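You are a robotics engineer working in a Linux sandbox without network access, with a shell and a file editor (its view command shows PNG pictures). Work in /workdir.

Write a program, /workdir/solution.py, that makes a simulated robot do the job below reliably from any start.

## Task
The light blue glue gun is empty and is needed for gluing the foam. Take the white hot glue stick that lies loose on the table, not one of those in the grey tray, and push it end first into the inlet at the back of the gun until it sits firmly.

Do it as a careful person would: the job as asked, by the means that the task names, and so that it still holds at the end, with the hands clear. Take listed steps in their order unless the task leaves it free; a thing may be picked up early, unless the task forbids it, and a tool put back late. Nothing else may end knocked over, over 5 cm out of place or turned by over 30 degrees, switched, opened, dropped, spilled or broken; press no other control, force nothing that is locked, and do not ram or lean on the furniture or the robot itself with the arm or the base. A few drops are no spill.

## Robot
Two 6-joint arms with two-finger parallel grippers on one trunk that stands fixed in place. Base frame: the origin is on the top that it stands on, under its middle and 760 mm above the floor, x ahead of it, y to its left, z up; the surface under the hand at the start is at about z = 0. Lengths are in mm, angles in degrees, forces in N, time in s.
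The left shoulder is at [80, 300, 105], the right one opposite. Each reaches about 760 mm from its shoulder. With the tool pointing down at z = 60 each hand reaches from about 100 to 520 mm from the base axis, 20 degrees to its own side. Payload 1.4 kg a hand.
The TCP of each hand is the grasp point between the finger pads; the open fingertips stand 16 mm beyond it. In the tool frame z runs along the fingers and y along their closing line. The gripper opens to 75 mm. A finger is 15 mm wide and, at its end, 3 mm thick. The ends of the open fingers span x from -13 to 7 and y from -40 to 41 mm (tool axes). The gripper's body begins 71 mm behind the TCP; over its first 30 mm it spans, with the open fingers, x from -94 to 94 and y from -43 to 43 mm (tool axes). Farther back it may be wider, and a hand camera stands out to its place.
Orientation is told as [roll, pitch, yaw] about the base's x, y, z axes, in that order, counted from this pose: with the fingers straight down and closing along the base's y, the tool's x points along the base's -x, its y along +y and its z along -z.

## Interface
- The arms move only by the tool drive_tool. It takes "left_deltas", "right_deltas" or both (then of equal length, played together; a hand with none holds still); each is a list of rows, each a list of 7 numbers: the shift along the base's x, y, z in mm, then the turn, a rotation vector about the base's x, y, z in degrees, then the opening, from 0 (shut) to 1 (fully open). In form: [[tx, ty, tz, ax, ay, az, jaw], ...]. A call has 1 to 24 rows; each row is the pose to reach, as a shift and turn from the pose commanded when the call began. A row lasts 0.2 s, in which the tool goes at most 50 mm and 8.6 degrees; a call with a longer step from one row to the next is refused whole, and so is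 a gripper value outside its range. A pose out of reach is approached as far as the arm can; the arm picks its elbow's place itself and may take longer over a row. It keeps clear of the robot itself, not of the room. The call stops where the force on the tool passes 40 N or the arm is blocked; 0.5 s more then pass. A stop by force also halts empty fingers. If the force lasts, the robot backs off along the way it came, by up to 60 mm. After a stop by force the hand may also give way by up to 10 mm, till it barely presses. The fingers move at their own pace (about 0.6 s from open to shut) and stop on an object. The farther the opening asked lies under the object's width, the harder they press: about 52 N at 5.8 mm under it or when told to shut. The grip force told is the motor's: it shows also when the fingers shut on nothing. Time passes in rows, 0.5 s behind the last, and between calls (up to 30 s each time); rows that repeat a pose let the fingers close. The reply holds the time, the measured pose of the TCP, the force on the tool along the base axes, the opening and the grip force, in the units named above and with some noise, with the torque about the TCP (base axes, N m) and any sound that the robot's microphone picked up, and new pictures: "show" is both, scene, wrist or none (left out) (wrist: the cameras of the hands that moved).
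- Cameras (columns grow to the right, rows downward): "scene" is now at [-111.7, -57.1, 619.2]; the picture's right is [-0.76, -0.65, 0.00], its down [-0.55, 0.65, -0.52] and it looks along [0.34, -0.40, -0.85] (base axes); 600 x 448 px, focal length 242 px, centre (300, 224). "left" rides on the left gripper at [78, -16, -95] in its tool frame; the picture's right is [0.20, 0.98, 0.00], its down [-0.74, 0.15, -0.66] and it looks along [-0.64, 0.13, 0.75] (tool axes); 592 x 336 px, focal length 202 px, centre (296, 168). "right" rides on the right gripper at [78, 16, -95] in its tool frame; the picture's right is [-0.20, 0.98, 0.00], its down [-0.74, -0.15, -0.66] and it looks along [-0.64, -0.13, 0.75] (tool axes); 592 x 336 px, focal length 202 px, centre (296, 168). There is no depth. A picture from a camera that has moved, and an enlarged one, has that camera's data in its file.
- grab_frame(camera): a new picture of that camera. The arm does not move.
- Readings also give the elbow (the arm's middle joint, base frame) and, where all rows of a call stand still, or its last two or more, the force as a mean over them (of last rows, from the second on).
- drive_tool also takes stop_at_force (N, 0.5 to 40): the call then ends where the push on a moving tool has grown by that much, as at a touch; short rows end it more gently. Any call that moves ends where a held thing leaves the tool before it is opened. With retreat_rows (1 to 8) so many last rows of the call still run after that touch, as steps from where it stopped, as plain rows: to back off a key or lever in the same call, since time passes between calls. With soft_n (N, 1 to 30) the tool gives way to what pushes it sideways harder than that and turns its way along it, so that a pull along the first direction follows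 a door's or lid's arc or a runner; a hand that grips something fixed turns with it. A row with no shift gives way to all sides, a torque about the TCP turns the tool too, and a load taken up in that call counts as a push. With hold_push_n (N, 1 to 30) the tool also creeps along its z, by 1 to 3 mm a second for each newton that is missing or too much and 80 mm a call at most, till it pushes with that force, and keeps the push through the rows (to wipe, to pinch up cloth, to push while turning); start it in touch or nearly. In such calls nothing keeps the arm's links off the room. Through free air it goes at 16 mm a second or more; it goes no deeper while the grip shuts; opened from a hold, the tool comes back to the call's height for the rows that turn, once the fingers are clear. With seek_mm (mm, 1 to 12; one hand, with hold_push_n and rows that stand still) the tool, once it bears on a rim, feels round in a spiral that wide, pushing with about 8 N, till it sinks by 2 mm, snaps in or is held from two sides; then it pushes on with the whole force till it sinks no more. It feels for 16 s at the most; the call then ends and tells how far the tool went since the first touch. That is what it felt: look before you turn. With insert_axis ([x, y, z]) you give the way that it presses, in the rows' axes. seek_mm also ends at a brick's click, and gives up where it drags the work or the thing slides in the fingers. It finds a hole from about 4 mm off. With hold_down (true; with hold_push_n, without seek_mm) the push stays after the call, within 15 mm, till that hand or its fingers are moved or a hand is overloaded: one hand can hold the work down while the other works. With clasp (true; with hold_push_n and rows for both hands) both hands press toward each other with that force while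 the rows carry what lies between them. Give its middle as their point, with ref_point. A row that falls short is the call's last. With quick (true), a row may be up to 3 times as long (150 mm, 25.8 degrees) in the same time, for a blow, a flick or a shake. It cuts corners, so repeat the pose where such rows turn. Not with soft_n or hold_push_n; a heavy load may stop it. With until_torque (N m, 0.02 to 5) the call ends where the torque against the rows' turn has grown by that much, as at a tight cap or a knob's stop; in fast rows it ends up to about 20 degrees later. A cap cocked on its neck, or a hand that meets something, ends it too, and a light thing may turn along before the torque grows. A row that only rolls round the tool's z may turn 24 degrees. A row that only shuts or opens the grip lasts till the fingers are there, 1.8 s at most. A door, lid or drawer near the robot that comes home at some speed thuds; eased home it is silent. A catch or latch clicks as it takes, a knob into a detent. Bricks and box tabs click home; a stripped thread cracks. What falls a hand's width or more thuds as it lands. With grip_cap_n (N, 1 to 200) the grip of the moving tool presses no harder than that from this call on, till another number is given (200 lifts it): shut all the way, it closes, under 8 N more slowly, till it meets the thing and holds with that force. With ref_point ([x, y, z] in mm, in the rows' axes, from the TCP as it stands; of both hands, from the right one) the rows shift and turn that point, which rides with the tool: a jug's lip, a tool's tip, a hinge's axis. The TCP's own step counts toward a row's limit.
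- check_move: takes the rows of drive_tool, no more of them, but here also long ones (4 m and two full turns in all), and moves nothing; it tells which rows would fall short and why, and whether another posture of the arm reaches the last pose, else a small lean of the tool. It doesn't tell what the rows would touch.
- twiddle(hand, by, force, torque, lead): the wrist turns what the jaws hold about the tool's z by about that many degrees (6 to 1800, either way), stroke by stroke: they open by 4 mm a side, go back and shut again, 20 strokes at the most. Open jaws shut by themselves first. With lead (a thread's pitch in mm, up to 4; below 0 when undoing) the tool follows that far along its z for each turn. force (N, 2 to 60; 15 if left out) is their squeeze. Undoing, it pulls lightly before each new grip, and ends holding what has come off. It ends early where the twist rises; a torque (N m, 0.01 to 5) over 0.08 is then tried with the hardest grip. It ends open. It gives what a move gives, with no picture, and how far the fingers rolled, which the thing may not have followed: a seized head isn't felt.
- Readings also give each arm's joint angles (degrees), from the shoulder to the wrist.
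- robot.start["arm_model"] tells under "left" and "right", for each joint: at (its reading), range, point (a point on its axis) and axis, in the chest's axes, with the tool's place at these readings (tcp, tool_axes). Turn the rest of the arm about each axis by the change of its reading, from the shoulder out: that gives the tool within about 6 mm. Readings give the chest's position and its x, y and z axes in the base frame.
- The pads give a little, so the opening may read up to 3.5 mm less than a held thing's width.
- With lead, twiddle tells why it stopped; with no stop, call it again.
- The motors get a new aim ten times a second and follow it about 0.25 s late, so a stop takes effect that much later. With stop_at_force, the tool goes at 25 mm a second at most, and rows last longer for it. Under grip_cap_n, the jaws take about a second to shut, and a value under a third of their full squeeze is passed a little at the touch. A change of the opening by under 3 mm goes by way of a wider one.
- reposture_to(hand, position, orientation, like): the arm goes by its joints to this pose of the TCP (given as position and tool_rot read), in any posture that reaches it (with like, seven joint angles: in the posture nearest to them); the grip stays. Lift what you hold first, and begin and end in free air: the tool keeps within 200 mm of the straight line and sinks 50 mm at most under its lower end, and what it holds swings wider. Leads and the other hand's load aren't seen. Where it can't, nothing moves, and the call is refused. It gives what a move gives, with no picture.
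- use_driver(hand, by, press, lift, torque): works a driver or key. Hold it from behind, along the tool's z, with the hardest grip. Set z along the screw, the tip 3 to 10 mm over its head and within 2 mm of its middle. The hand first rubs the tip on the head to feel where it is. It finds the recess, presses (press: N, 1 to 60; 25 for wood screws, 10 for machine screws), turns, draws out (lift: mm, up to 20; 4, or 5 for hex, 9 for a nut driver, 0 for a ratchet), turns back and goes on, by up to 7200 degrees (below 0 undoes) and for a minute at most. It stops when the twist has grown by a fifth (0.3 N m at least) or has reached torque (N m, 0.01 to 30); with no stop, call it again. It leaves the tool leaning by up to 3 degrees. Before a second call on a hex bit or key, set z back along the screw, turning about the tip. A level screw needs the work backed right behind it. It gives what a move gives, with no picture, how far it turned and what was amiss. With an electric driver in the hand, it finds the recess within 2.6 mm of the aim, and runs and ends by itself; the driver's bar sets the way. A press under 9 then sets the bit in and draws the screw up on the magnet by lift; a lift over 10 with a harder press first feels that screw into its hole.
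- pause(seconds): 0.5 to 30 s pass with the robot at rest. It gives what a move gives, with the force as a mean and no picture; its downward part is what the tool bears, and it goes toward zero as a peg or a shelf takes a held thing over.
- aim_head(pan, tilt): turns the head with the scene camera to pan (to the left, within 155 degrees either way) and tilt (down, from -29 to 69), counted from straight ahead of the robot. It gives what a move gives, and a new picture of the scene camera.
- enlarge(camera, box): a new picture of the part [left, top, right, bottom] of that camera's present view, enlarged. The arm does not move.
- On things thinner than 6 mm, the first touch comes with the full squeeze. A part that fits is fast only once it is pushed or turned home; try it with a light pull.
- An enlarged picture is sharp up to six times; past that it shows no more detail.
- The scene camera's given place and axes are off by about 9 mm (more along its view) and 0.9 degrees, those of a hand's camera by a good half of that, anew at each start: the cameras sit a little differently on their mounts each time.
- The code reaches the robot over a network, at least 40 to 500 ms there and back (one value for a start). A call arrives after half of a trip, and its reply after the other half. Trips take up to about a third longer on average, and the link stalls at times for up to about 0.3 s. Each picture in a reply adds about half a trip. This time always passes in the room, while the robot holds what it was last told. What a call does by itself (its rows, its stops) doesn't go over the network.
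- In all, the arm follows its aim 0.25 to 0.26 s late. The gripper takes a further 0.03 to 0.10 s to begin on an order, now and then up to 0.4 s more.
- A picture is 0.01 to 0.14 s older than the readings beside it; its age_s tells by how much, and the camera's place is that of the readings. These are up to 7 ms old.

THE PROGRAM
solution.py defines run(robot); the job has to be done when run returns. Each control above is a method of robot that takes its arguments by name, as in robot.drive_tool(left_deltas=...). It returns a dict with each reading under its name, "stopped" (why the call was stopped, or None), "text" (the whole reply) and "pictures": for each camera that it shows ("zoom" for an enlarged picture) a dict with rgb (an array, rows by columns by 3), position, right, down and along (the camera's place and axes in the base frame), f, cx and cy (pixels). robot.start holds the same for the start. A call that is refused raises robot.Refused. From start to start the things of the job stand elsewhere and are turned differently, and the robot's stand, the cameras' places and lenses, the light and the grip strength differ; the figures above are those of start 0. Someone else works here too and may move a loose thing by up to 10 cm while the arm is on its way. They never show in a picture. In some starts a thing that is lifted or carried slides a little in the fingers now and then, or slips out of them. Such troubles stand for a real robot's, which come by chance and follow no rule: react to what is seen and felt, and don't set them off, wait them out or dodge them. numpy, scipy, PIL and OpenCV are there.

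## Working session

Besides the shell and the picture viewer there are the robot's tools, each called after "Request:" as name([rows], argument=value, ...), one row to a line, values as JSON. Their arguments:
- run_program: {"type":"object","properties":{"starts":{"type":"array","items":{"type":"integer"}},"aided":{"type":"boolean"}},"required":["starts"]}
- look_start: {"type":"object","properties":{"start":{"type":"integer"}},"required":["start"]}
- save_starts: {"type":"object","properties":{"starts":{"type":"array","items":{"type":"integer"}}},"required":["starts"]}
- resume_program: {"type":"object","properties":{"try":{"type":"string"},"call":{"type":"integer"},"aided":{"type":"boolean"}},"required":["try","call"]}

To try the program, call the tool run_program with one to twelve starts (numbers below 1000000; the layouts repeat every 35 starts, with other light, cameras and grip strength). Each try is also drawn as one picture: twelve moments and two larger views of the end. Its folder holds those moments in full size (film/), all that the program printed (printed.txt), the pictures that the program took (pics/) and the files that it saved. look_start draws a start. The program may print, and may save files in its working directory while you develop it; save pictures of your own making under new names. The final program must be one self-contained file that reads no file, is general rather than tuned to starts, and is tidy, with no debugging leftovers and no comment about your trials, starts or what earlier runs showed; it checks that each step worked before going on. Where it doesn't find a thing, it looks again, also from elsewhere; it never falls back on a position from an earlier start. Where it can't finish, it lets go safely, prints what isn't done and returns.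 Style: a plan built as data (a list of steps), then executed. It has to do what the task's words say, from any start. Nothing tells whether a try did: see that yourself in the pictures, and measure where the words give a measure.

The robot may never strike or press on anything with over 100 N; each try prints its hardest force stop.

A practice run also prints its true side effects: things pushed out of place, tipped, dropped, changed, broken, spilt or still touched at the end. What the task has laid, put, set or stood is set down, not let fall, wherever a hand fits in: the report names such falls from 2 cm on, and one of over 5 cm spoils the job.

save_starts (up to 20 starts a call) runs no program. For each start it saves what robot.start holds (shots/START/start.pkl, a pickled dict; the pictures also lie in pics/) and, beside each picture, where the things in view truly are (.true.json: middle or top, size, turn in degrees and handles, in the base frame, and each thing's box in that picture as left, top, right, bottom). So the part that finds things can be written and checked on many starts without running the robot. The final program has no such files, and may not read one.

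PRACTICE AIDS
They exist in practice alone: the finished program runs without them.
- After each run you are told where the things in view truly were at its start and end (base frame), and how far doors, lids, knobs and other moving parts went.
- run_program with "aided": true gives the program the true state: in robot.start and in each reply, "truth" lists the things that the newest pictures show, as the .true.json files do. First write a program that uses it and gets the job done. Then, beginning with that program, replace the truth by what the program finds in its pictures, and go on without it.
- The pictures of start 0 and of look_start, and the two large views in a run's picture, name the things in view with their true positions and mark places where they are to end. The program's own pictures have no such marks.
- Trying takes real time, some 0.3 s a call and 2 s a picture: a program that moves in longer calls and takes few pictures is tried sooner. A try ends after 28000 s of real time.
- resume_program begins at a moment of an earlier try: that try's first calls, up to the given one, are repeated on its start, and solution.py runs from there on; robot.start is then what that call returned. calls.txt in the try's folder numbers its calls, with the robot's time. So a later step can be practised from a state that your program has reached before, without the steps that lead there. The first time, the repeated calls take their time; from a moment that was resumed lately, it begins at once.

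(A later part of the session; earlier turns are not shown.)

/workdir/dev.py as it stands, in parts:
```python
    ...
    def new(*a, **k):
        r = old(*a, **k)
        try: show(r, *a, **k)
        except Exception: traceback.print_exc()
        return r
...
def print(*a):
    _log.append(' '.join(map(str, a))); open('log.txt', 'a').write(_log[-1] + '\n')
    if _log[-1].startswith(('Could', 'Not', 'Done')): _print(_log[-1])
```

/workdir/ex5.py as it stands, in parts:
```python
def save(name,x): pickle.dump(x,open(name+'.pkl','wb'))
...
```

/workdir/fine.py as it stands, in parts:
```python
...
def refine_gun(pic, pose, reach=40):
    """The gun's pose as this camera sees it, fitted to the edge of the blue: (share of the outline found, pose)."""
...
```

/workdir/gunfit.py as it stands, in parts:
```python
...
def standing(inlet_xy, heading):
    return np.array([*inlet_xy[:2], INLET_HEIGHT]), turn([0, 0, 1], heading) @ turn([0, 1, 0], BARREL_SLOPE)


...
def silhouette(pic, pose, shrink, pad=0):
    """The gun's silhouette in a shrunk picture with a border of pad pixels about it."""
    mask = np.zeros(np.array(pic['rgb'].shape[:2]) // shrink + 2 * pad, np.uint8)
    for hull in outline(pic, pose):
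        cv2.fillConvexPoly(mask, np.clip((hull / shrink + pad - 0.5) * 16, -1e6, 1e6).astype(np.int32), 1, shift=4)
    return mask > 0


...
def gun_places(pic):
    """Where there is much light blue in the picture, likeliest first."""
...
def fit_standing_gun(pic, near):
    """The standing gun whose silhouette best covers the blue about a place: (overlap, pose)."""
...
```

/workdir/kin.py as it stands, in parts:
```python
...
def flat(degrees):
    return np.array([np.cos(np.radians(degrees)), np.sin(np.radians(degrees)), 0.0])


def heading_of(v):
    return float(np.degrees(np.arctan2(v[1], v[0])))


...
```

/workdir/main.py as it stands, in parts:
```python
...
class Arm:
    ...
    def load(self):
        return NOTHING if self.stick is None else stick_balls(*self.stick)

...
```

```bash
cd /workdir && cat plan.py dev.py sm.py lg.sh ov.py b.sh cat.sh
```

```text
from fine import *
# ---------------------------------------------------------------- choosing poses and ways
CAMERA_AT = {'left': np.array([78, -16, -95.0]), 'right': np.array([78, 16, -95.0])}
PICK_POINT = np.array([-2, 0, 12.0])  # where the fingers pinch a stick that lies on the table
PUSH_POINT = np.array([-2, 0, 3.0])  # where they pinch it to push it home
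FREE_DEPTH, SEATED_DEPTH = 28.0, 42.0  # this far the stick slides in with no force, and this far it can be pushed
STANDOFF = 35.0  # the tip is first brought this far behind the inlet
FEED_ROLLS = np.arange(-110, 111, 10.0)
GUN_BODY = np.array([(x, 0, 2, 20) for x in range(14, 90, 14)] + [(20 - k * 3, 0, -30 - k * 15, 20) for k in range(5)])
GUN_PARTS = np.array([(104, 0, 0, 12), (121, 0, 0, 8), (50, 0, -30, 12), (56, 0, -48, 12), (-18, 0, -92, 12),
                      (104, 22, -20, 10), (104, -22, -20, 10), (122, 32, -27, 10), (122, -32, -27, 10)])
FINGER_BALLS, LINK_BALLS, ARM_BALLS = 24, 14, 52
Viewpoints = namedtuple('Viewpoints', 'cost position axes eyes q balls')


def balls_at(pose, balls):
    return np.column_stack([place(pose, balls[:, :3]), balls[:, 3]])


def stick_balls(tip, way):
    return np.array([(*(tip - k * way), 6) for k in np.linspace(4, STICK_LEN - 4, 8)])


def hand_balls(side, gap):
    """Spheres (x, y, z, radius) that fill the hand, in the tool frame; the fingers come first."""
    fingers = [(x, s * (gap / 2 + y), z, r) for s in (1, -1)
               for z, y, r, xs in ((9, 2, 7, (-2,)), (-5, 4, 9, (-3, -15)), (-20, 8, 11, (-5, -22, -38)),
                                   (-38, 12, 14, (-8, -30, -52)), (-55, 16, 16, (-10, -42, -75))) for x in xs]
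    palm = [(x, y, -82, 21) for x in (-12, -45, -78) for y in (-26, 0, 26)]
    camera = CAMERA_AT[side]
    return np.array(fingers + palm + [(-44, 0, -108, 34), (-44, 0, -135, 34), (5, 0, -110, 16),
                                      (40, camera[1] / 2, -108, 14), (80, camera[1], -105, 26)])


def arm_balls(side, q, gap, load=NOTHING):
    """Spheres that fill hand, load and arm at these joint angles; the last five are the upper arm and its foot."""
    position, axes, (shoulder, elbow, wrist, knuckle, motor) = forward(side, q)
    hand = np.vstack([hand_balls(side, gap), load])
    links = [(motor, 40), (knuckle, 40), ((wrist + knuckle) / 2, 38)]
    links += [(wrist + (elbow - wrist) * k, 42 + 16 * k) for k in np.linspace(0, 1, 6)]
    links += [(elbow + (shoulder - elbow) * k, 42) for k in (0.25, 0.5, 0.75, 1)] + [(0 * shoulder + BASE[side] - 60 * Z, 50)]
    centres = np.concatenate([position[..., None, :] + hand[:, :3] @ np.swapaxes(axes, -1, -2),
                              np.stack([c for c, _ in links], -2)], -2)
    radii = np.append(hand[:, 3], [r for _, r in links])
    return np.concatenate([centres, np.broadcast_to(radii[:, None], centres.shape[:-1] + (1,))], -1)


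def room_of_each(a, b):
    """How far each sphere of one set is from the nearest of another."""
    p, q = a[..., :3], b[..., :3]
    square = (p * p).sum(-1)[..., :, None] + (q * q).sum(-1)[..., None, :] - 2 * p @ np.swapaxes(q, -1, -2)
    return (np.sqrt(np.maximum(square, 0)) - b[..., None, :, 3]).min(-1, initial=500) - a[..., 3]


def room_between(a, b):
    return room_of_each(a, b).min(-1)


def room_around(balls, things, floor):
    """How far each moving sphere of an arm stays from the table, the mast, the work space's sides, its foot and things."""
    x, y, z, r = np.moveaxis(balls[..., :-2, :], -1, 0)
    mast = np.hypot(x + 0.15 * z, y) - np.where(z - r < 50, 48, 25)
    room = np.minimum.reduce([z - floor, mast, np.maximum(500 - np.abs(y), z - 190), 700 - x]) - r
    hand = balls.shape[-2] - LINK_BALLS
    room[..., :hand] = np.minimum(room[..., :hand], room_of_each(balls[..., :hand, :], balls[..., -5:, :]))
    return np.minimum(room, room_of_each(balls[..., :-2, :], things))


def short_of(value, enough):
    """A cost that is nil where the value is ample and grows steeply as it runs out."""
    lack = np.maximum(0, 1 - value / enough)
    return lack ** 2 + 5 * np.maximum(0, lack - 0.9)


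def pose_cost(arm, poses, gap, things, tried, floor=10):
    """The cost of candidate pose sequences (arrays of positions and axes), and the arm's spheres for each pose.

    A sequence costs more if it begins much like one of the (side, pose) that were tried before."""
    cost, filled = 0, []
    things = np.vstack([things, arm_balls(OTHER[arm.side], PARKED, 75) + [0, 0, 0, 15]])
    for pose in poses:
        filled.append(arm_balls(arm.side, inverse(arm.side, *pose)[0], gap))
        margin, room = inverse(arm.side, *arm.as_read(pose))[1], room_around(filled[-1], things, floor).min(-1)
        cost = np.maximum(cost, 3 * short_of(margin, 20) + 3 * short_of(room, 25))
    for position, axes in (pose for side, pose in tried if side == arm.side):
        cost = cost + np.exp(-((poses[0][0] - position) ** 2).sum(-1) / 1600 - ((poses[0][1] - axes) ** 2).sum((-1, -2)) / 0.2)
    return cost, filled


def slanted(degrees):
    """A way in the plane of the finger pads: 0 is the tool's x, 90 its z, 180 its -x."""
    return turn(-Y, degrees) @ X


def along_bore(gun, point, way, roll, x):
    """Tool poses that put a point of the tool at x on the gun's axis, with a way of the tool along the axis."""
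    side = unit(np.cross(np.cross(way, Y), way)) * np.where(way[..., :1] < 0, -1, 1)
    axes = gun[1] @ turn(X, np.asarray(roll) + 180.0) @ np.stack([way, side, np.cross(way, side)], -2)
    return place(gun, x * X) - axes @ point, axes


def angle_about_bore(gun, eyes):
    at = within(gun, eyes)
    return np.degrees(np.arctan2(at[..., 1], at[..., 2]))


def rate_feeding(arm, gun, tip, way, tried):
    """For each of the rolls about the gun's axis, the cost for this hand to feed the stick in, and its spheres."""
    far, near, deep = (along_bore(gun, tip, way, FEED_ROLLS, x) for x in (-STANDOFF, -5, FREE_DEPTH))
    cost, filled = pose_cost(arm, [far, near, deep, shifted(deep, -45 * Z)], 8, balls_at(gun, GUN_BODY[3:]), tried)
    return cost + 0.3 * (FEED_ROLLS / 90) ** 2, filled[1]


def lying_frame(tip, tail):
    """A frame at the tip of a lying stick, with x along it and z up."""
    return tip, turn(Z, heading_of(tip - tail))


def picking_pose(tip, tail, slant, out, roll):
    """The pinch of a lying stick, out from its tip."""
    return along_bore(lying_frame(tip, tail), PICK_POINT, slanted(slant), roll, -np.asarray(out)[..., None])


def standing_in_way(pic, balls):
    """How likely it is that something on the table reaches up to one of the spheres."""
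    bottoms = balls[..., :3] - balls[..., 3:] * Z
    covered = np.min([clutter(pic, bottoms * [1, 1, share])[0] for share in (0, 0.5, 1)], 0)
    return 1 - np.prod(1 - 0.3 * covered * np.clip(1 - bottoms[..., 2] / 85, 0, 1), -1)


def choose_pick(arms, ends, gun, pic, tried):
    """The best way to pick the stick up and feed it in: (cost, hand, tip's index, slant, out, roll)."""
    outs, rolls = (g.ravel() for g in np.meshgrid([44, 48, 52, 56.0], [0, -8, 8, -16, 16, -24, 24.0]))
    things = balls_at(gun, np.vstack([GUN_BODY, GUN_PARTS]))
    prints = np.array([(x, s * y, 0) for x in range(-14, 15, 2) for y in (7, 10, 13, 16) for s in (1, -1)])
    best = []
    for side, arm in arms.items():
        for slant in (0, 8, 16, 22):
            feeding = rate_feeding(arm, gun, PICK_POINT + 48 * slanted(slant), slanted(slant), tried)[0].min()
            for k in (0, 1):
                grip = picking_pose(ends[k], ends[1 - k], slant, outs, rolls)
                cost, filled = pose_cost(arm, [grip, (grip[0] + 50 * Z, grip[1])], 22, things, tried, floor=-40)
                other, dark = clutter(pic, place(lying_frame(ends[k], ends[1 - k]), prints - outs[:, None, None] * X))
                cost = (cost + feeding + 1.5 * other.mean(-1) + 12 * dark.mean(-1) + 2 * (rolls / 24) ** 2
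                        + 3 * standing_in_way(pic, filled[0][:, 2:-LINK_BALLS]) + 0.3 * ((outs - 48) / 8) ** 2)
                best.append((cost.min(), side, k, slant, outs[cost.argmin()], rolls[cost.argmin()]))
    return min(best)


def viewpoints(side, lens, points, gap, load):
    """Reachable poses from which this hand's camera looks down at the points, each with a cost."""
    bearing, height, roll, distance, raised, aside = np.random.default_rng(0).uniform(
        [0, 28, 0, 180, 8, -25], [360, 85, 360, 460, 28, 25], (24000, 6)).T
    aim = turn(Z, bearing) @ turn(Y, 90 + height) @ turn(Z, roll)
    axes, eyes = aim @ turn(X, aside) @ turn(Y, raised), points.mean(0) - aim[..., 2] * distance[:, None]
    position = eyes - axes @ CAMERA_AT[side]
    q, margin = inverse(side, position, axes)
    position, axes, eyes, distance, q, margin = (v[margin > 3] for v in (position, axes, eyes, distance, q, margin))
    balls, local = arm_balls(side, q, gap, load), (points - position[:, None]) @ axes
    uv = project(lens, local)
    border = np.minimum(uv, lens['rgb'].shape[1::-1] - uv).min(-1)
    own = np.vstack([hand_balls(side, gap)[:-2], load])
    past_hand = view_past(own, CAMERA_AT[side], local.reshape(-1, 3)).reshape(border.shape)
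    cost = (short_of(margin, 10) + 5 * short_of(room_around(balls, NOTHING, 40).min(-1), 40) + distance / 900
            + (2 * short_of(np.maximum(border, 0), 55) + short_of(np.maximum(past_hand + 4, 0), 20)).max(-1))
    return Viewpoints(*(v[cost < cost.min(initial=99) + 1.5] for v in (cost, position, axes, eyes, q, balls)))


def hidden(balls, eyes, points):
    """A cost for the points that lie behind the spheres, as seen from each eye."""
    return 3 * np.mean([short_of(np.maximum(view_past(balls, eyes.reshape(-1, 3), p) + 5, 0), 16) for p in points], 0)


def obstructed(views, points, things):
    """The cost of viewpoints for coming near things, or for looking through the other arm."""
    return 5 * short_of(room_between(views.balls, things), 40) + hidden(things[:ARM_BALLS], views.eyes, points)


def holding_poses(gun):
    """Pinches across the barrel's upper half, at several places, the fingers leaning about the gun's y."""
    x, lean, facing = (g.ravel() for g in np.meshgrid([45, 58, 70.0], np.arange(-45, 61, 7.5), [0, 180.0]))
    axes = gun[1] @ turn(Y, 180.0 - lean) @ turn(Z, facing)
    return place(gun, np.outer(x, X) + 3 * Z) - 4 * axes[..., 2], axes


def choose_team(holder, pusher, holds, gun, depth, tried):
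    """The best of the holds on the gun, with a pose for the other hand to pinch the stick: (cost, hold, push)."""
    slants, rolls = (g.ravel() for g in np.meshgrid(np.arange(-10, 191, 10.0), np.arange(-180, 180, 10.0)))
    pushes = along_bore(gun, PUSH_POINT, slanted(slants), rolls, depth - STICK_LEN + 18)
    pushed_home = pushes[0] + (SEATED_DEPTH + 8 - depth) * gun[1][:, 0], pushes[1]
    body = balls_at(gun, GUN_BODY)
    hold_cost, held = pose_cost(holder, [holds, shifted(holds, -60 * Z)], 45, balls_at(gun, GUN_PARTS), tried, floor=-5)
    hold_cost += 3 * short_of(room_between(held[0][:, FINGER_BALLS:], body), 15) + 0.3 * (holds[1][..., 2] @ gun[1][:, 0]) ** 2
    push_cost, pushed = pose_cost(pusher, [pushes, pushed_home, shifted(pushes, -45 * Z)], 20, body, tried)
    push_cost += 0.3 * np.cos(np.radians(slants)) ** 2
    i, j = np.argsort(hold_cost)[:30], np.argsort(push_cost)[:120]
    apart = np.minimum(*(room_between(held[0][i][:, None], p[j][None]) for p in pushed[1:]))
    cost = hold_cost[i][:, None] + push_cost[j] + 3 * short_of(apart, 50)
    a, b = np.unravel_index(cost.argmin(), cost.shape)
    return cost[a, b], tuple(v[i[a]] for v in holds), tuple(v[j[b]] for v in pushes)


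def find_way(side, start, goal, gap, things, load):
    """Joint angles from start to goal that keep clear of things, by the shortest chain of random stations; or None."""
    ends = arm_balls(side, np.array([start, goal]), gap, load)
    room_at_ends = room_around(ends, things, 20)
    least_margin = min(1, inverse(side, *forward(side, np.array([start, goal]))[:2])[1].min()) - 0.01

    def free(q):
        balls = arm_balls(side, q, gap, load)
        from_ends = np.linalg.norm(balls[:, None, :-2, :3] - ends[:, :-2, :3], axis=-1)
        needed = np.minimum(25, (room_at_ends - 3 + 0.15 * from_ends).min(1))
        in_reach = inverse(side, *forward(side, q)[:2])[1] >= least_margin
        return in_reach & (room_around(balls, things, 20) >= needed).all(-1)

    chance = np.random.default_rng(0)
    stations = (chance.dirichlet([0.5, 0.5, 0.3], (400, 1)) * np.array([start, goal, PARKED]).T).sum(-1)
    stations = np.clip(stations + chance.normal(size=(400, 6)) * chance.uniform(2, 30, (400, 1)), LOWEST + 4, HIGHEST - 4)
    stations = np.vstack([start, goal, PARKED, stations[free(stations)][:150]])
    apart = np.linalg.norm((stations[:, None] - stations) * [1, 1, 1, 0.6, 0.5, 0.3], axis=-1)
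    length, legs = apart + 5, {}
    for _ in range(1500):
        following = dijkstra(length, indices=1, return_predecessors=True)[1]
        path, a = [], 0
        while following[a] >= 0 and np.isfinite(length[a, following[a]]):
            b = following[a]
            if (a, b) not in legs:
                legs[a, b] = np.linspace(stations[a], stations[b], int(apart[a, b] / 3) + 2)[1:]
                if not free(legs[a, b]).all():
                    length[a, b] = length[b, a] = np.inf
                    break
            path, a = path + [legs[a, b]], b
        if a == 1:
            return np.vstack(path)
        if following[0] < 0:
            break
    return None
# ---------------------------------------------------------------- development tracing
import pickle, time, os, traceback
np.set_printoptions(precision=1, suppress=True, linewidth=200)
DEV = dict(n=0, calls=0, job=None, truth={}, t0=time.time())
def _pt(u): return tuple(int(x) for x in np.clip((np.array(u)-.5)*16,-1e6,1e6))
def _save(im, tag):
    DEV['n'] += 1; cv2.putText(im, f"{DEV['calls']} {tag}", (4,16), 0, .5, (255,0,0), 1, cv2.LINE_AA)
    cv2.imwrite(f"ov{DEV['n']:03d}_{tag.split()[0]}.jpg", im[...,::-1])
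def _line(im, pic, a, b, col, r):
    side = unit(np.cross(b-a, a-pic['position']))
    for k in (-1,1): cv2.line(im, _pt(project(pic,a+k*r*side)), _pt(project(pic,b+k*r*side)), col, 1, cv2.LINE_AA, 4)
def _wrap(name, show, owner=None):
    old = getattr(owner, name) if owner else globals()[name]
    def new(*a, **k):
        r = old(*a, **k)
        try: show(r, *a, **k)
        except Exception: traceback.print_exc()
        return r
    setattr(owner, name, new) if owner else globals().__setitem__(name, new)
def _gun(r, pic, pose, reach=40):
    im = pic['rgb'].copy()
    for p, c in ((pose,(0,0,255)), (r[1],(255,0,0))):
        for h in outline(pic, p): cv2.polylines(im, [np.clip((h-.5)*16,-1e6,1e6).astype(np.int32)], True, c, 1, cv2.LINE_AA, 4)
    _save(im, f'gun {r[0]:.2f}'); print(f"    #{DEV['n']} gun share {r[0]:.2f} shift", r[1][0]-pose[0], 'turn', turn_between(pose[1], r[1][1]))
def _sides(r, pic, a, b, reach, lean, balls=None):
    im = pic['rgb'].copy(); _line(im, pic, a, b, (0,0,255), 0); _line(im, pic, *r[1], (0,255,0), 4.5)
    _save(im, f'sides {r[0]:.2f}'); print(f"    #{DEV['n']} sides {r[0]:.2f} off", np.linalg.norm(r[1]-[a,b],axis=1), f'w {r[2]:.1f}', f'len {np.linalg.norm(b-a):.0f}')
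_wrap('refine_gun', _gun); _wrap('stick_sides', _sides)
_wrap('stick_end', lambda r,*a: print(f'    end {r[0]:.2f} {r[1]:.1f}'))
_wrap('loose_stick_score', lambda r,*a: print(f'    loose {r[0]:.2f}', r[1].ravel()))
_wrap('fit_standing_gun', lambda r,*a: print(f'    standing {r[0]:.2f}', r[1][0], round(heading_of(r[1][1][:,0]))))
_wrap('camera_by_fingers', lambda r,p,g: print(f'    mount {r[0]:.2f}', r[1]-p['position']))
_wrap('choose_pick', lambda r,*a: print('    pick', [round(float(v),1) if not isinstance(v,str) else v for v in r]))
_wrap('choose_team', lambda r,h,p,*a: print('    team', round(r[0],1), h.side, inverse(h.side,*h.as_read(r[1]))[0].round(), inverse(p.side,*p.as_read(r[2]))[0].round()))
_wrap('choose_feeding', lambda r,j: print('    view', r[0], [('hand' if p else 'head', round(float(angle_about_bore(j.gun, e))), round(float(unit(j.gun[0]-e) @ j.gun[1][:,0]),2)) for p in r[1:] for e in [j.head['position'] if p is None else place(p, CAMERA_AT[OTHER[j.feeder.side]])]]))
_wrap('gauge_stick', lambda r,j,s: print('    out', round(float((j.feeder.stick[0]-PICK_POINT)@j.feeder.stick[1]),1)))
def _cands(r, pic, centre, half, **k):
    if half < 200:
        _save(pic['rgb'].copy(), 'spot'); print(f"    #{DEV['n']} spot", [(round(s,2), (p-centre)[:2].round().tolist(), h) for s,p,h in r[:3]])
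_wrap('stick_candidates', _cands)
_wrap('find_way', lambda r,s,a,b,*x: print('    way', s, a.round(), b.round(), None if r is None else len(r)))
_wrap('sight_stick', lambda r,j,*a: print(f'  stick off {r:.1f} tip', held_line(j)[0], 'way', np.degrees(held_line(j)[1][1:]), _true()))
_wrap('creep', lambda r,j,*a: print('  creep', np.array(r), held_line(j)[0], _true()))
_wrap('correct', lambda r,s,*a: print('    bias', s.side, s.drift, turn_between(np.eye(3), s.skew)), Arm)
_wrap('grip', lambda r,s,*a,**k: print('    grip', s.side, a[0], r, 'at', s.pose()[0]), Arm)
def _true():
    t = DEV['truth']; s = ' '.join(f"{k} {np.hstack(v).astype(int).tolist()}" for k, v in t.items())
    if 'gun' in t and 'stick' in t and t['stick'][2] > 60:
        g = standing(np.array(t['gun'][0]) - 15.1 * flat(t['gun'][1]), t['gun'][1]); s += f" in-gun {within(g, t['stick']) + 50 * X} D {91.5 - np.linalg.norm(np.array(DEV.get('goal', 0)) - t['stick']):.1f}"
    return s
def _call(r, job, control, **k):
    DEV['calls'] += 1
    for t in r.get('truth', []):
        if t['name'] == 'glue gun': DEV['truth']['gun'] = (t['centre'], t.get('yaw'), t.get('tilt'))
        if t['name'] == 'glue gun inlet': DEV['goal'] = t['top']
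        if t['name'] == 'hot glue stick' and not 6.5 < t['centre'][2] < 8: DEV['truth']['stick'] = t['centre']
    extra = [l for l in r['text'].split('\n') if any(w in l.lower() for w in ('reach','sound','stopped','click','thud','hear'))]
    if extra and control == 'drive_tool': print('    !', DEV['calls'], [e[:110] for e in extra])
_wrap('call', _call, Job)
def _stepped(step, i):
    def act(job):
        DEV['job'] = job; DEV['step'] = step.name
        print(f"== {step.name} (call {DEV['calls']}, t {job.reading['time']}, real {time.time()-DEV['t0']:.0f})", _true())
        robot, job.robot = job.robot, None
        pickle.dump((i, job), open(f"job{DEV['calls']}.pkl", 'wb')); job.robot = robot
        step.act(job)
    return step._replace(act=act)
import sys, types
_m = sys.modules['devstate'] = types.ModuleType('devstate'); _m.Job, _m.Arm = Job, Arm
Job.__module__ = Arm.__module__ = 'devstate'
_wrap('measure_depth', lambda r,*a: print('  depth', int(r[0]), None if r[1] is None else round(float(r[1]),1), _true()))
PLAN = [_stepped(s, i) for i, s in enumerate(PLAN)]
def _push(r, s, *a, **k):
    j = s.job
    if DEV.get('step') == 'pick the stick up' and s.pose()[0][2] < 32: print('    down', s.pose()[0], s.told('wrist_force'))
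    if DEV.get('step') == 'feed it in' and s is j.feeder and s.stick is not None: print('    tip', held_line(j)[0], 'gun', j.gun[0][:2])
    if DEV.get('step') == 'push the stick home' and s is j.pusher:
        G = j.gun[1]; print('    push', within(j.gun, s.pose()[0]), 'F', s.told('wrist_force') @ G, 'H', within(j.gun, j.holder.pose()[0]), s.gap())
_wrap('move', _push, Arm)
def restore(robot, folder, call):
    i, job = pickle.load(open(f'/workdir/runs/{folder}/job{call}.pkl', 'rb'))
    job.robot = robot; DEV['calls'] = call
    if 'left_position' in robot.start: job.reading = robot.start
    return i, job
_print = print
_log = []
def print(*a):
    _log.append(' '.join(map(str, a))); open('log.txt', 'a').write(_log[-1] + '\n')
    if _log[-1].startswith(('Could', 'Not', 'Done')): _print(_log[-1])
import sys,glob,re
# usage: sm.py RUNPREFIX : one line per try
for d in sorted(glob.glob(f'runs/{sys.argv[1]}*'),key=lambda d:(d[:8],int(d.split('start')[1]))):
    try: L=open(d+'/log.txt').read().split('\n')
    except Exception: print(d,'no log'); continue
    n=int(d.split('start')[1]); g=lambda w:[l for l in L if l.strip().startswith(w)]
    pk=[re.sub(r"[\[\]',]|\.0","",l.split('pick')[1]).strip() for l in g('pick')]
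    cr=[re.findall(r'-?[\d.]+',l)[0] for l in g('creep')]
    guns=re.findall(r'gun \[(\d+), (-?\d+), \d+, (-?\d+)',' '.join(L)); mv=''
    if guns: a,b=[[int(v) for v in guns[k]] for k in (0,-1)]; mv=f'gun moved {((a[0]-b[0])**2+(a[1]-b[1])**2)**.5:.0f} turn {(b[2]-a[2]+180)%360-180}'
    dp=[l.strip()[6:].split(' gun')[0].split(' stick')[0].replace('np.float64','')[:14] for l in g('depth')]
    ing=re.findall(r'\] D (\S+)',' '.join(L)); t=re.findall(r'call (\d+), t ([\d.]+), real (\d+)',' '.join(L))
    print(d[5:],f'L{n%35}','pick',pk,'creep',' '.join(cr),mv,'depth',dp,'true',ing[-1] if ing else None,'calls/t/real',*t[-1], '|', L[-2][:9])
    for l in g('Could')+g('Traceback'): print('      ',l[10:120])
# usage: lg.sh RUN from-pattern to-pattern [max lines]
grep -v "^    tip\|^    down\|^    push\|^    bias" runs/$1*/log.txt | sed -E 's/ (gun|stick) \[-?[0-9]+, [^]]*\]//g; s/ +/ /g; s/\[ /[/g; s/, real [0-9]+//' | sed -n "/$2/,/$3/p" | cut -c1-140 | head -${4:-80}
import sys,glob,re
from PIL import Image
# usage: ov.py run cols first last [scale]
run,cols,a,b=sys.argv[1],int(sys.argv[2]),int(sys.argv[3]),int(sys.argv[4]); k=float(sys.argv[5]) if len(sys.argv)>5 else 1
fs=[f for f in sorted(glob.glob(f'runs/{run}*/ov*')) if a<=int(re.search(r'ov(\d+)',f).group(1))<=b]
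ims=[Image.open(f) for f in fs]; w=max(i.width for i in ims); rows=[ims[i:i+cols] for i in range(0,len(ims),cols)]
hs=[max(i.height for i in r) for r in rows]; M=Image.new('RGB',(w*cols,sum(hs))); y=0
for r,h in zip(rows,hs):
    for j,i in enumerate(r): M.paste(i,(j*w,y))
    y+=h
M.resize((int(M.width*k),int(M.height*k)),Image.LANCZOS).save('my/m.png')
sh cat.sh kin.py vis.py gunfit.py fine.py plan.py main.py dev.py "$@" && python3 -c "import runpy; runpy.run_path('solution.py')"
cat "$@" | grep -v -E '^from (kin|vis|gunfit|stickfit|plan|fine) import' > solution.py
```

```bash
cd /workdir && python3 sm.py 031; grep -n "" runs/031_start41/log.txt | sed -E 's/ +/ /g; s/\[ /[/g' | awk '/== feed it in/{f=1} f{print} /== let go of it/{if(f) exit}' | cut -c1-170 | head -150
```

```text
031_start41 L6 pick ['0.4 left 1 0 48 0', '1.4 left 1 0 44 -8'] creep 2. 1.9 1.7 2.2 2.2 9.6 26.6 gun moved 1 turn 1 depth ['1 40.1', '1 40.4'] true 41.8 calls/t/real 333 477.0 694 | Done: the
       bring the stick behind the inlet: the right arm found no free way.
       bring the stick behind the inlet: the stick is held too near an end.
       line it up with the inlet: the stick is not seen in the fingers.
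       line it up with the inlet: the stick is not seen in the fingers.
       check that it sits firmly: it is not seen at its full depth.
031_start49 L14 pick ['0 right 1 8 48 0'] creep 9.3 26.3 gun moved 5 turn -2 depth ['1 41.0'] true 41.8 calls/t/real 137 173.6 310 | Done: the
031_start55 L20 pick ['0.2 right 0 0 44 0'] creep 9.4 28.4 gun moved 2 turn 0 depth ['1 41.7'] true 41.3 calls/t/real 167 203.1 365 | Done: the
       line it up with the inlet: the gun is not where it was.
191:== feed it in (call 139, t 233.1, real 351) gun [279, -115, 53, 84, 0] stick [272, -174, 126] in-gun [-4.7 0.8 -0.2] D -4.6
192: #45 sides 0.84 off [1.4 1. ] w 7.0 len 33
193: out 47.5
194: #46 gun share 0.81 shift [0.3 -0.1 0.3] turn [-0.2 0.2 -0.1]
195: #47 sides 0.96 off [0. 0.1] w 7.6 len 88
196: #48 gun share 0.99 shift [-0.4 -2.3 -1.5] turn [-3.8 -1.1 -1.1]
197: bias left [28.1 6.9 -18. ] [1.6 -2. -2.4]
198: stick off 0.3 tip [-4.5 0.2 -0.3] way [-0.1 0. ] gun [279, -115, 53, 84, 0] stick [272, -173, 126] in-gun [-3.9 0.9 0.4] D -3.8
199: tip [-1.9 1. -0.3] gun [295.5 -133.7]
200: tip [-1.8 0.5 -0.2] gun [295.5 -133.7]
201: tip [-1.4 -0.9 0.2] gun [295.5 -133.7]
202: tip [-1.5 -0.9 -0. ] gun [295.5 -133.7]
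203: tip [0. 0.1 -1.1] gun [295.5 -133.7]
204: tip [-0.3 -0.5 -0. ] gun [295.5 -133.7]
205: tip [-0.4 -0.5 0.1] gun [295.5 -133.7]
206: tip [0.3 0.8 1.1] gun [295.5 -133.7]
207: tip [1. 0.2 -0.1] gun [295.5 -133.7]
208: #49 gun share 0.78 shift [0.1 -0.2 0.1] turn [-0. 0.2 -0.2]
209: tip [1.5 0.1 0.2] gun [295.5 -133.9]
210: #50 gun share 0.81 shift [0.6 -0.7 0.1] turn [-0.1 0.3 -0.2]
211: tip [2. 0.4 0.4] gun [296. -134.5]
212: tip [2.3 -0.5 0.1] gun [296. -134.5]
213: tip [2.1 -0.1 -0. ] gun [296. -134.5]
214: tip [2.1 -1.1 -0.9] gun [296. -134.5]
215: #51 gun share 0.80 shift [0.4 -0. 0.3] turn [-0.2 0.4 -0.1]
216: creep [2. 3.8] [2. -1. -1.] gun [279, -115, 53, 84, 0] stick [274, -169, 122] in-gun [1.9 -0.7 -0.3] D 1.9
217: tip [-4.5 0.1 0.3] gun [296.2 -134.2]
218: #52 sides 0.85 off [1.4 1.1] w 7.1 len 33
219: out 47.5
220: #53 gun share 0.80 shift [0.1 -0.2 0.2] turn [-0.2 0.3 -0.4]
221: #54 sides 0.93 off [0.2 0.1] w 7.7 len 88
222: #55 gun share 0.94 shift [-2.1 -3.3 -3.1] turn [-3.5 -0.8 -1.8]
223: bias left [30.9 7. -17.2] [1.5 -1.9 -2.2]
224: stick off 2.8 tip [-4.6 -2.7 1.1] way [0.2 0.2] gun [279, -115, 53, 84, 0] stick [275, -173, 127] in-gun [-4.2 -2.1 1.4] D -4.2
225: #56 sides 0.85 off [1.5 1.1] w 7.1 len 33
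226: out 47.5
227: #57 gun share 0.80 shift [0.1 -0.1 0.1] turn [-0.2 0.3 -0.2]
228: #58 sides 0.96 off [0. 0.1] w 7.5 len 88
229: #59 gun share 0.97 shift [-0. -2.4 -2. ] turn [-3.7 -1.1 -1.5]
230: bias left [31.2 7.1 -17.3] [1.5 -1.8 -2.2]
231: stick off 0.2 tip [-4.5 -2.9 1.1] way [0.3 0.2] gun [279, -115, 53, 84, 0] stick [275, -173, 127] in-gun [-4.2 -2.1 1.4] D -4.2
232: tip [-1.8 0.5 -0.8] gun [296. -134.2]
233: tip [-1.7 0.7 0.2] gun [296. -134.2]
234: tip [-0.5 0.7 0.4] gun [296. -134.2]
235: tip [0.1 -0.5 0.4] gun [296. -134.2]
236: tip [0.7 0.3 0.1] gun [296. -134.2]
237: #60 gun share 0.80 shift [0.3 -0.2 0.2] turn [-0.1 0.4 -0.2]
238: tip [1.6 0.4 -0.2] gun [296.2 -134.3]
239: tip [1.8 -0.5 -0.3] gun [296.2 -134.3]
240: #61 gun share 0.80 shift [0.2 -0.1 0.3] turn [-0.2 0.5 -0.3]
241: tip [1.5 0.1 -0.7] gun [296.2 -134.2]
242: tip [1.5 0.1 -0.7] gun [296.2 -134.2]
243: tip [1.7 -0.4 -0.2] gun [296.2 -134.2]
244: tip [1.8 -0.6 0.4] gun [296.2 -134.2]
245: #62 gun share 0.80 shift [0.1 -0.3 0.2] turn [-0.1 0.4 -0.4]
246: creep [1.9 3.5] [1.9 -0.6 0.5] gun [279, -115, 53, 84, 0] stick [272, -169, 122] in-gun [1.7 1.3 -0.5] D 1.7
247: tip [-5.6 0.7 2.2] gun [296.1 -134.4]
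248: #63 sides 0.82 off [1.1 0.7] w 7.0 len 33
249: out 47.5
250: #64 gun share 0.78 shift [-0.3 0.2 -0.1] turn [-0.2 0.1 -0.3]
251: #65 sides 0.96 off [0.2 0.3] w 7.6 len 88
252: #66 gun share 0.96 shift [0.9 -3. -2.2] turn [-3.6 -0.8 -1.3]
253: bias left [31. 7.1 -17. ] [1.5 -1.9 -2.2]
254: stick off 0.2 tip [-5.8 0.6 2.4] way [0.1 -0.1] gun [279, -115, 53, 84, 0] stick [272, -173, 128] in-gun [-5. 0.9 2. ] D -5.0
255: tip [-4.5 0.3 1.5] gun [295.9 -134.4]
256: tip [-0.3 0.6 -1. ] gun [295.9 -134.4]
257: tip [0.1 -0.7 -0.2] gun [295.9 -134.4]
258: tip [-0.1 -0.1 -0.1] gun [295.9 -134.4]
259: tip [-0.4 -0.1 1.7] gun [295.9 -134.4]
260: tip [1.7 0.2 1.5] gun [295.9 -134.4]
261: #67 gun share 0.80 shift [0.3 -0. 0.2] turn [-0.1 0.3 0. ]
262: tip [1.6 0.3 1.2] gun [296.1 -134.2]
263: tip [1.8 -0.5 -0.3] gun [296.1 -134.2]
264: #68 gun share 0.79 shift [0.2 -0.2 0.2] turn [-0.2 0.4 -0.2]
265: tip [1.7 -1.2 0.1] gun [296.1 -134.3]
266: tip [1.7 -0.7 1.5] gun [296.1 -134.3]
267: tip [1.3 0.1 0.9] gun [296.1 -134.3]
268: tip [1.8 -0.3 0.9] gun [296.1 -134.3]
269: #69 gun share 0.78 shift [0.1 0.1 0.1] turn [-0.1 0.4 -0.4]
270: creep [1.7 4.1] [1.7 -0.3 0.8] gun [278, -115, 53, 84, 0] stick [272, -168, 122] in-gun [2.6 0.4 0.2] D 1.7
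271: tip [-4.1 1.8 1.3] gun [296.1 -134.1]
272: #70 sides 0.83 off [0.9 0.5] w 7.0 len 33
273: out 47.5
274: #71 gun share 0.79 shift [-0.3 0.3 0.1] turn [-0.2 0.2 -0.3]
275: #72 sides 0.96 off [0. 0.1] w 7.6 len 88
276: #73 gun share 0.96 shift [0.4 -2.9 -1.5] turn [-3.7 -0.8 -1.4]
277: bias left [31.3 7.5 -17.1] [1.4 -1.9 -2.2]
278: stick off 0.3 tip [-4. 1.2 1.1] way [-0.1 0. ] gun [278, -115, 53, 84, 0] stick [271, -172, 126] in-gun [-3. 1. 1.] D -3.9
279: tip [-1.1 0.1 -0.8] gun [295.8 -133.7]
280: tip [1.3 0.1 -1.5] gun [295.8 -133.7]
281: tip [1.5 -0.2 -1.2] gun [295.8 -133.7]
282: tip [2. -0.5 -0.1] gun [295.8 -133.7]
283: #74 gun share 0.81 shift [0.2 -0.1 0.3] turn [-0.3 0.3 -0.1]
284: tip [1.9 -0.5 -0.3] gun [295.8 -133.6]
285: tip [1.6 0.2 -0.7] gun [295.8 -133.6]
286: tip [1.6 -0.1 -1.3] gun [295.8 -133.6]
287: #75 gun share 0.79 shift [0.3 -0.2 0.2] turn [-0.3 0.3 -0.2]
288: tip [2.2 -0.5 -1.7] gun [295.9 -133.7]
289: #76 gun share 0.79 shift [0.1 -0.2 0.1] turn [-0.2 0.3 -0.2]
290: creep [2.2 4.2] [2.2 -0.5 -1.7] gun [278, -115, 53, 84, 0] stick [271, -170, 120] in-gun [2.1 1.2 -2.7] D 1.2
291: tip [-4.6 1. 1.2] gun [295.9 -133.8]
292: #77 sides 0.85 off [1.3 0.9] w 7.0 len 33
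293: out 47.5
294: #78 gun share 0.78 shift [-0.1 0.2 -0. ] turn [-0.2 0.2 -0.1]
295: #79 sides 0.96 off [0.1 0. ] w 7.5 len 88
296: #80 gun share 0.97 shift [-0.2 -2. -1.5] turn [-3.8 -1.2 -1.3]
297: bias left [31.3 7.6 -17.2] [1.5 -1.9 -2.3]
298: stick off 0.1 tip [-4.6 0.9 1.2] way [-0.2 0.2] gun [278, -115, 53, 84, 0] stick [271, -172, 127] in-gun [-3.6 1. 1.8] D -4.5
299: tip [-1.9 0.8 0.4] gun [295.9 -133.6]
300: tip [0.8 1.5 -0.8] gun [295.9 -133.6]
301: tip [1.3 1. -0.4] gun [295.9 -133.6]
302: tip [1.8 0.7 -0. ] gun [295.9 -133.6]
303: #81 gun share 0.79 shift [0.3 -0.3 0.3] turn [-0.1 0.3 -0.1]
304: tip [1.9 0.7 -0. ] gun [295.9 -133.7]
305: #82 gun share 0.79 shift [0.3 -0.3 0.2] turn [-0.1 0.4 -0.2]
306: tip [2.3 0.5 0. ] gun [296. -133.8]
307: #83 gun share 0.79 shift [0. 0. 0.1] turn [-0.1 0.3 -0.3]
308: creep [2.2 3.6] [2.2 0.4 -0. ] gun [278, -115, 53, 84, 0] stick [270, -169, 121] in-gun [2.2 2.3 -1.3] D 1.3
309: tip [-4.9 0.2 1.4] gun [295.9 -133.7]
310: #84 sides 0.84 off [0.9 0.6] w 7.1 len 33
311: out 47.5
312: #85 gun share 0.78 shift [0.2 -0.1 0.2] turn [-0.1 0.3 -0.3]
313: #86 sides 0.96 off [0.1 0.1] w 7.5 len 88
314: #87 gun share 0.93 shift [1.7 -2.5 -1.9] turn [-3.7 -0.8 -1.6]
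315: bias left [30.5 7.3 -17.2] [1.4 -2. -2.3]
316: stick off 0.8 tip [-5.3 0.8 1.1] way [-0.3 0.1] gun [278, -115, 53, 84, 0] stick [271, -173, 127] in-gun [-4.4 0.9 1.2] D -5.3
317: tip [-3.9 -1.1 0.8] gun [295.9 -133.6]
318: tip [-0.7 -0.2 -0.7] gun [295.9 -133.6]
319: tip [-0.7 -0.2 -0.8] gun [295.9 -133.6]
320: tip [-0. -1.9 0. ] gun [295.9 -133.6]
321: tip [1.4 -1.5 -0.7] gun [295.9 -133.6]
322: tip [1.7 -0.8 -1.3] gun [295.9 -133.6]
323: #88 gun share 0.78 shift [0.2 -0.3 0.1] turn [-0.1 0.4 -0.2]
324: tip [1.7 -1.1 -0.7] gun [296. -133.8]
325: tip [1.6 -0.7 1.4] gun [296. -133.8]
326: tip [1.4 -0.3 0.8] gun [296. -133.8]
327: tip [2.6 -0.8 -0.1] gun [296. -133.8]
328: #89 gun share 0.78 shift [0.1 -0.1 0.3] turn [-0.1 0.4 -0.2]
329: tip [5.6 -0.2 -0.4] gun [295.8 -133.7]
330: #90 gun share 0.80 shift [-0.5 -0.2 0.4] turn [-0.1 -0.1 -0.3]
331: tip [7.1 -1.5 0.7] gun [295. -133.6]
332: #91 gun share 0.80 shift [0.8 -0.4 0.3] turn [-0.1 0.2 0.1]
333: tip [8.7 -0.4 -0.1] gun [295.6 -133.7]
334: #92 gun share 0.78 shift [-0. -0.3 0.3] turn [-0.1 0. -0.2]
335: tip [9.6 -0.8 -0.3] gun [295.2 -133.7]
336: #93 gun share 0.79 shift [0.4 -0.3 0.3] turn [-0. 0.2 -0. ]
337: creep [9.6 1.1] [9.6 -0.6 -0.3] gun [278, -115, 53, 84, 0] stick [272, -163, 116] in-gun [10.2 0.9 -1.8] D 9.3
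338: tip [13.3 -1.2 -0.4] gun [295.4 -133.8]
339: #94 gun share 0.81 shift [0.7 -0.2 0.4] turn [-0.1 0.4 -0.1]
340: tip [17.3 -0.4 0.4] gun [295.8 -133.7]
```

```bash
cd /workdir && for s in 49 41 55; do echo "-- $s"; grep -B2 "^    out" runs/031_start$s/log.txt | grep -v "^--" | grep -E "sides|end|out" | sed -E 's/ +/ /g; s/off \[[^]]*\]//; s/len [0-9]+//' | tr '\n' ' ' | sed 's/ #/\n#/g' | cut -c1-60 | tr '\n' '|'; echo; done; sh lg.sh 031_start55 "== bring" "== feed" 70
```

```text
-- 49
|#8 sides 1.00  w 7.5   end 0.87 -2.7  out 45.3 |#11 sides 0.66  w 7.5   end 0.83 0.1  out 45.4 |#14 sides 0.66  w 7.7   end 0.79 -0.8  out 44.7 |#18 sides 0.70  w 7.6   end 0.80 -0.2  out 44.4 |#22 sides 0.72  w 7.6   out 44.4 |
-- 41
|#7 sides 0.98  w 7.1   end 0.79 3.9  out 51.9 |#18 sides 0.99  w 7.0   end 0.78 3.1  out 47.1 |#25 sides 1.00  w 7.3   end 0.95 0.0  out 47.1 |#31 sides 1.00  w 7.0   end 0.89 0.0  out 47.1 |#34 sides 0.62  w 6.5   end 0.86 0.1  out 47.2 |#37 sides 0.81  w 7.0   end 0.94 0.2  out 47.3 |#41 sides 0.82  w 7.0   end 0.88 0.1  out 47.5 |#45 sides 0.84  w 7.0   out 47.5 |#52 sides 0.85  w 7.1   out 47.5 |#56 sides 0.85  w 7.1   out 47.5 |#63 sides 0.82  w 7.0   out 47.5 |#70 sides 0.83  w 7.0   out 47.5 |#77 sides 0.85  w 7.0   out 47.5 |#84 sides 0.84  w 7.1   out 47.5 |
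-- 55
|#7 sides 0.67  w 6.5   end 0.47 11.2  out 44.0 |#8 sides 0.58  w 6.2   end 0.49 -1.6  out 44.0 |#11 sides 0.66  w 6.1   end 0.61 4.7  out 48.7 |#15 sides 0.89  w 7.4   end 0.53 -4.9  out 43.8 |#17 sides 0.98  w 7.3   end 0.91 -1.4  out 42.4 |#20 sides 1.00  w 7.3   end 0.85 -0.0  out 42.4 |#24 sides 0.96  w 7.3   end 0.80 -0.1  out 42.3 |#28 sides 0.97  w 7.3   out 42.3 |
== bring the stick behind the inlet (call 23, t 30.2)
 view -60.0 [('head', -10, -0.04)]
 way right [-5. -1. 119. 63. 0. -97.] [-21. 2. 125. 59. 62. -7.] 18
 #6 gun share 0.64 shift [0.7 -5.3 1.7] turn [-1.5 -3.2 -3. ]
 #7 sides 0.67 off [2. 1.9] w 6.5 len 23
 end 0.47 11.2
 out 44.0
 view -60.0 [('head', -10, -0.04)]
 way right [-21. 2. 126. 59. 61. -7.] [-4. 4. 114. 31. 62. -10.] 12
== line it up with the inlet (call 28, t 41.9) in-gun [-35.9 4.5 -0.6] D -36.8
 #8 sides 0.58 off [0.8 0.9] w 6.2 len 25
 end 0.49 -1.6
 out 44.0
 #9 gun share 0.57 shift [-2.3 0.6 2.7] turn [0.1 0.4 0. ]
 #10 sides 0.91 off [3.1 6.3] w 7.1 len 74
 end 0.93 0.1
 stick off 2.4 tip [-36.6 1.3 2.6] way [-2.4 -0.6] in-gun [-35.9 4.5 -0.6] D -36.8
 #11 sides 0.66 off [0.4 0.8] w 6.1 len 25
 end 0.61 4.7
 out 48.7
 #12 gun share 0.53 shift [-1.2 0.4 1.8] turn [0.1 0.4 0.1]
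Could not line it up with the inlet: the gun is not where it was.
== clear the view (call 35, t 45.5) in-gun [-14.8 0.2 -2.6] D -15.6
 way right [-3. 6. 111. 36. 61. -13.] [0. -25. 62. 80. 0. 0.] 24
== find the glue gun (call 37, t 50.1) in-gun [-85.5 132.1 304.5] D -285.3
 standing 0.73 [643.6 320.9 94. ] 88
 standing 0.77 [334.9 -156.5 94. ] 180
 standing 0.62 [656.6 -136.6 94. ] 110
 standing 0.66 [641.3 283.8 94. ] 110
 standing 0.78 [346. -157.6 94. ] 180
 standing 0.60 [665.2 -140.3 94. ] 112
 standing 0.52 [661.1 -896.1 94. ] 112
 standing 0.72 [590.7 -70.6 94. ] 0
 standing 0.46 [218.4 833.5 94. ] -95
 standing 0.61 [315.6 1056.8 94. ] -112
 standing 0.74 [326.6 -162.6 94. ] 180
 standing 0.74 [624.8 318.3 94. ] 106
 way left [-1. -25. 62. 81. 1. -0.] [-40. -10. 85. 70. 0. 0.] 17
 standing 0.85 [336.5 -188.8 94. ] 180
 #13 gun share 0.95 shift [-6.4 16.3 10.3] turn [-1.4 0.5 -1.4]
== bring the stick behind the inlet (call 56, t 66.3) in-gun [-85.5 132.1 304.5] D -285.3
 view -30.0 [('hand', -58, 0.54)]
 way right [1. -26. 63. 79. -1. 1.] [2. -27. 120. 55. 19. -76.] 22
 #14 gun share 0.80 shift [4.1 24.9 8.8] turn [0.7 -2.4 3.9]
 #15 sides 0.89 off [1.3 1.6] w 7.4 len 28
 end 0.53 -4.9
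 out 43.8
 view -20.0 [('hand', -58, 0.54)]
 way right [2. -27. 120. 56. 19. -75.] [13. -7. 112. 34. 14. 8.] 13
 way left [-40. -10. 85. 70. 0. -0.] [-29. 55. 48. 71. -70. -52.] 29
 #16 gun share 0.94 shift [4.3 5.3 4.6] turn [-1.1 -0.6 1.6]
== line it up with the inlet (call 63, t 82.2) in-gun [-42.7 4.6 -3.1] D -43.6
 #17 sides 0.98 off [0.1 0.3] w 7.3 len 25
 end 0.91 -1.4
 out 42.4
 #18 gun share 0.92 shift [-0.1 0.1 -0. ] turn [-0.2 -0. 0.1]
 #19 sides 0.90 off [0.5 2.2] w 6.9 len 74
 end 0.97 -7.1
 stick off 2.8 tip [-44.1 0.7 -2.9] way [-1.4 -2. ] in-gun [-42.7 4.6 -3.1] D -43.6
 #20 sides 1.00 off [0.2 0. ] w 7.3 len 25
 end 0.85 -0.0
 out 42.4
 #21 gun share 0.92 shift [-0.2 -0.3 -0.1] turn [-0.1 -0. -0.1]
 #22 sides 0.98 off [0.1 0. ] w 7.2 len 88
 #23 gun share 0.96 shift [1.2 3.4 0.6] turn [-0.4 -2. -1.8]
 stick off 3.1 tip [-11.4 3.3 -1.8] way [0.1 0.4] in-gun [-10.3 2.1 -1.8] D -11.2
 #24 sides 0.96 off [0. 0.3] w 7.3 len 26
 end 0.80 -0.1
 out 42.3
 #25 gun share 0.90 shift [0.1 -0. -0. ] turn [-0. 0.1 -0.3]
```

```bash
cd /workdir && ls runs/031_start55/ | head -20 | tr '\n' ' '; ls runs/031_start55/pics | head -30 | tr '\n' ' '; python3 - <<'E'
from PIL import Image
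import glob
fs=[glob.glob(f'runs/031_start55/ov{k:03d}*')[0] for k in (1,9,12,13)]
ims=[Image.open(f) for f in fs]
M=Image.new('RGB',(1200,900))
for k,i in enumerate(ims): M.paste(i,((k%2)*600,(k//2)*450))
M.save('my/m.png')
E
```

```text
calls.txt film film.png job0.pkl job108.pkl job11.pkl job110.pkl job132.pkl job153.pkl job159.pkl job167.pkl job2.pkl job23.pkl job28.pkl job35.pkl job37.pkl job4.pkl job56.pkl job63.pkl job75.pkl 000_left.json 000_left.png 000_right.json 000_right.png 000_scene.json 000_scene.png 004_left.json 004_left.png 005_right.json 005_right.png 006_scene.json 006_scene.png 007_zoom.json 007_zoom.png 008_zoom.json 008_zoom.png 009_zoom.json 009_zoom.png 010_scene.json 010_scene.png 011_zoom.json 011_zoom.png 012_zoom.json 012_zoom.png 015_zoom.json 015_zoom.png 018_zoom.json 018_zoom.png 020_zoom.json 020_zoom.png 
```

View /workdir/my/m.png

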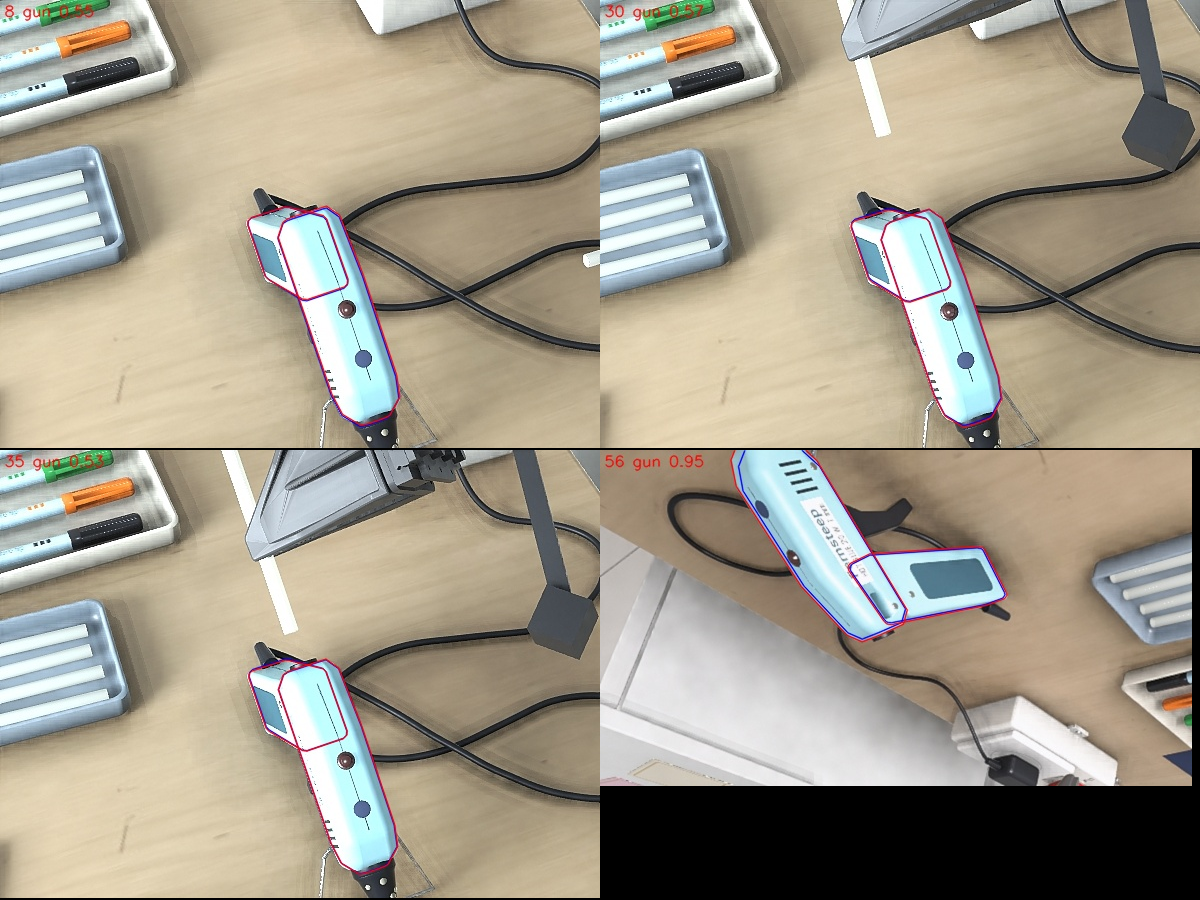

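```bash
cd /workdir && cp gunfit.py gunfit_v3.py && cp fine.py fine_v3.py && cp main.py main_v3.py && cp plan.py plan_v3.py && cat > tg.py <<'E'
import pickle,sys
from plan import *
from multiprocessing import Pool
def one(n):
    d=pickle.load(open(f'data/{n}.pkl','rb'))
    g=[t for t in d['truth'] if t['name']=='glue gun'][0]
    true=standing(np.array(g['centre'])-15.1*flat(g['yaw']),g['yaw'])
    pl=gun_places(d['scene'])
    k=int(np.argmin([np.linalg.norm((p-g['centre'])[:2]) for p in pl]))
    pic=d['gun']
    s,gun=fit_standing_gun(pic,pl[k]); sh,seen=refine_gun(pic,gun,12)
    m=silhouette(pic,seen,1); burnt=(pic['rgb'][...,1:].min(2)>248)[m].mean()
    return f"{n} k{k} {s:.2f} {sh:.2f} b{burnt:.2f} e{np.linalg.norm((gun[0]-true[0])[:2]):.0f}/{(heading_of(seen[1][:,0])-g['yaw']+180)%360-180:.0f}"
if __name__=='__main__':
    with Pool(4) as p: r=p.map(one,range(35,70))
    for i in range(0,35,4): print(' | '.join(r[i:i+4]))
E
nproc; time python3 tg.py
```

```text
2multiprocessing.pool.RemoteTraceback: 
"""
Traceback (most recent call last):
  File "/workdir/tg.py", line 6, in one
    g=[t for t in d['truth'] if t['name']=='glue gun'][0]
      ~~~~~~~~~~~~~~~~~~~~~~~~~~~~~~~~~~~~~~~~~~~~~~~~^^^
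IndexError: list index out of range
"""

The above exception was the direct cause of the following exception:

Traceback (most recent call last):
  File "/workdir/tg.py", line 15, in <module>
    with Pool(4) as p: r=p.map(one,range(35,70))
                         ~~~~~^^^^^^^^^^^^^^^^^^
IndexError: list index out of range

real	0m13.422s
user	0m23.564s
sys	0m0.833s
```

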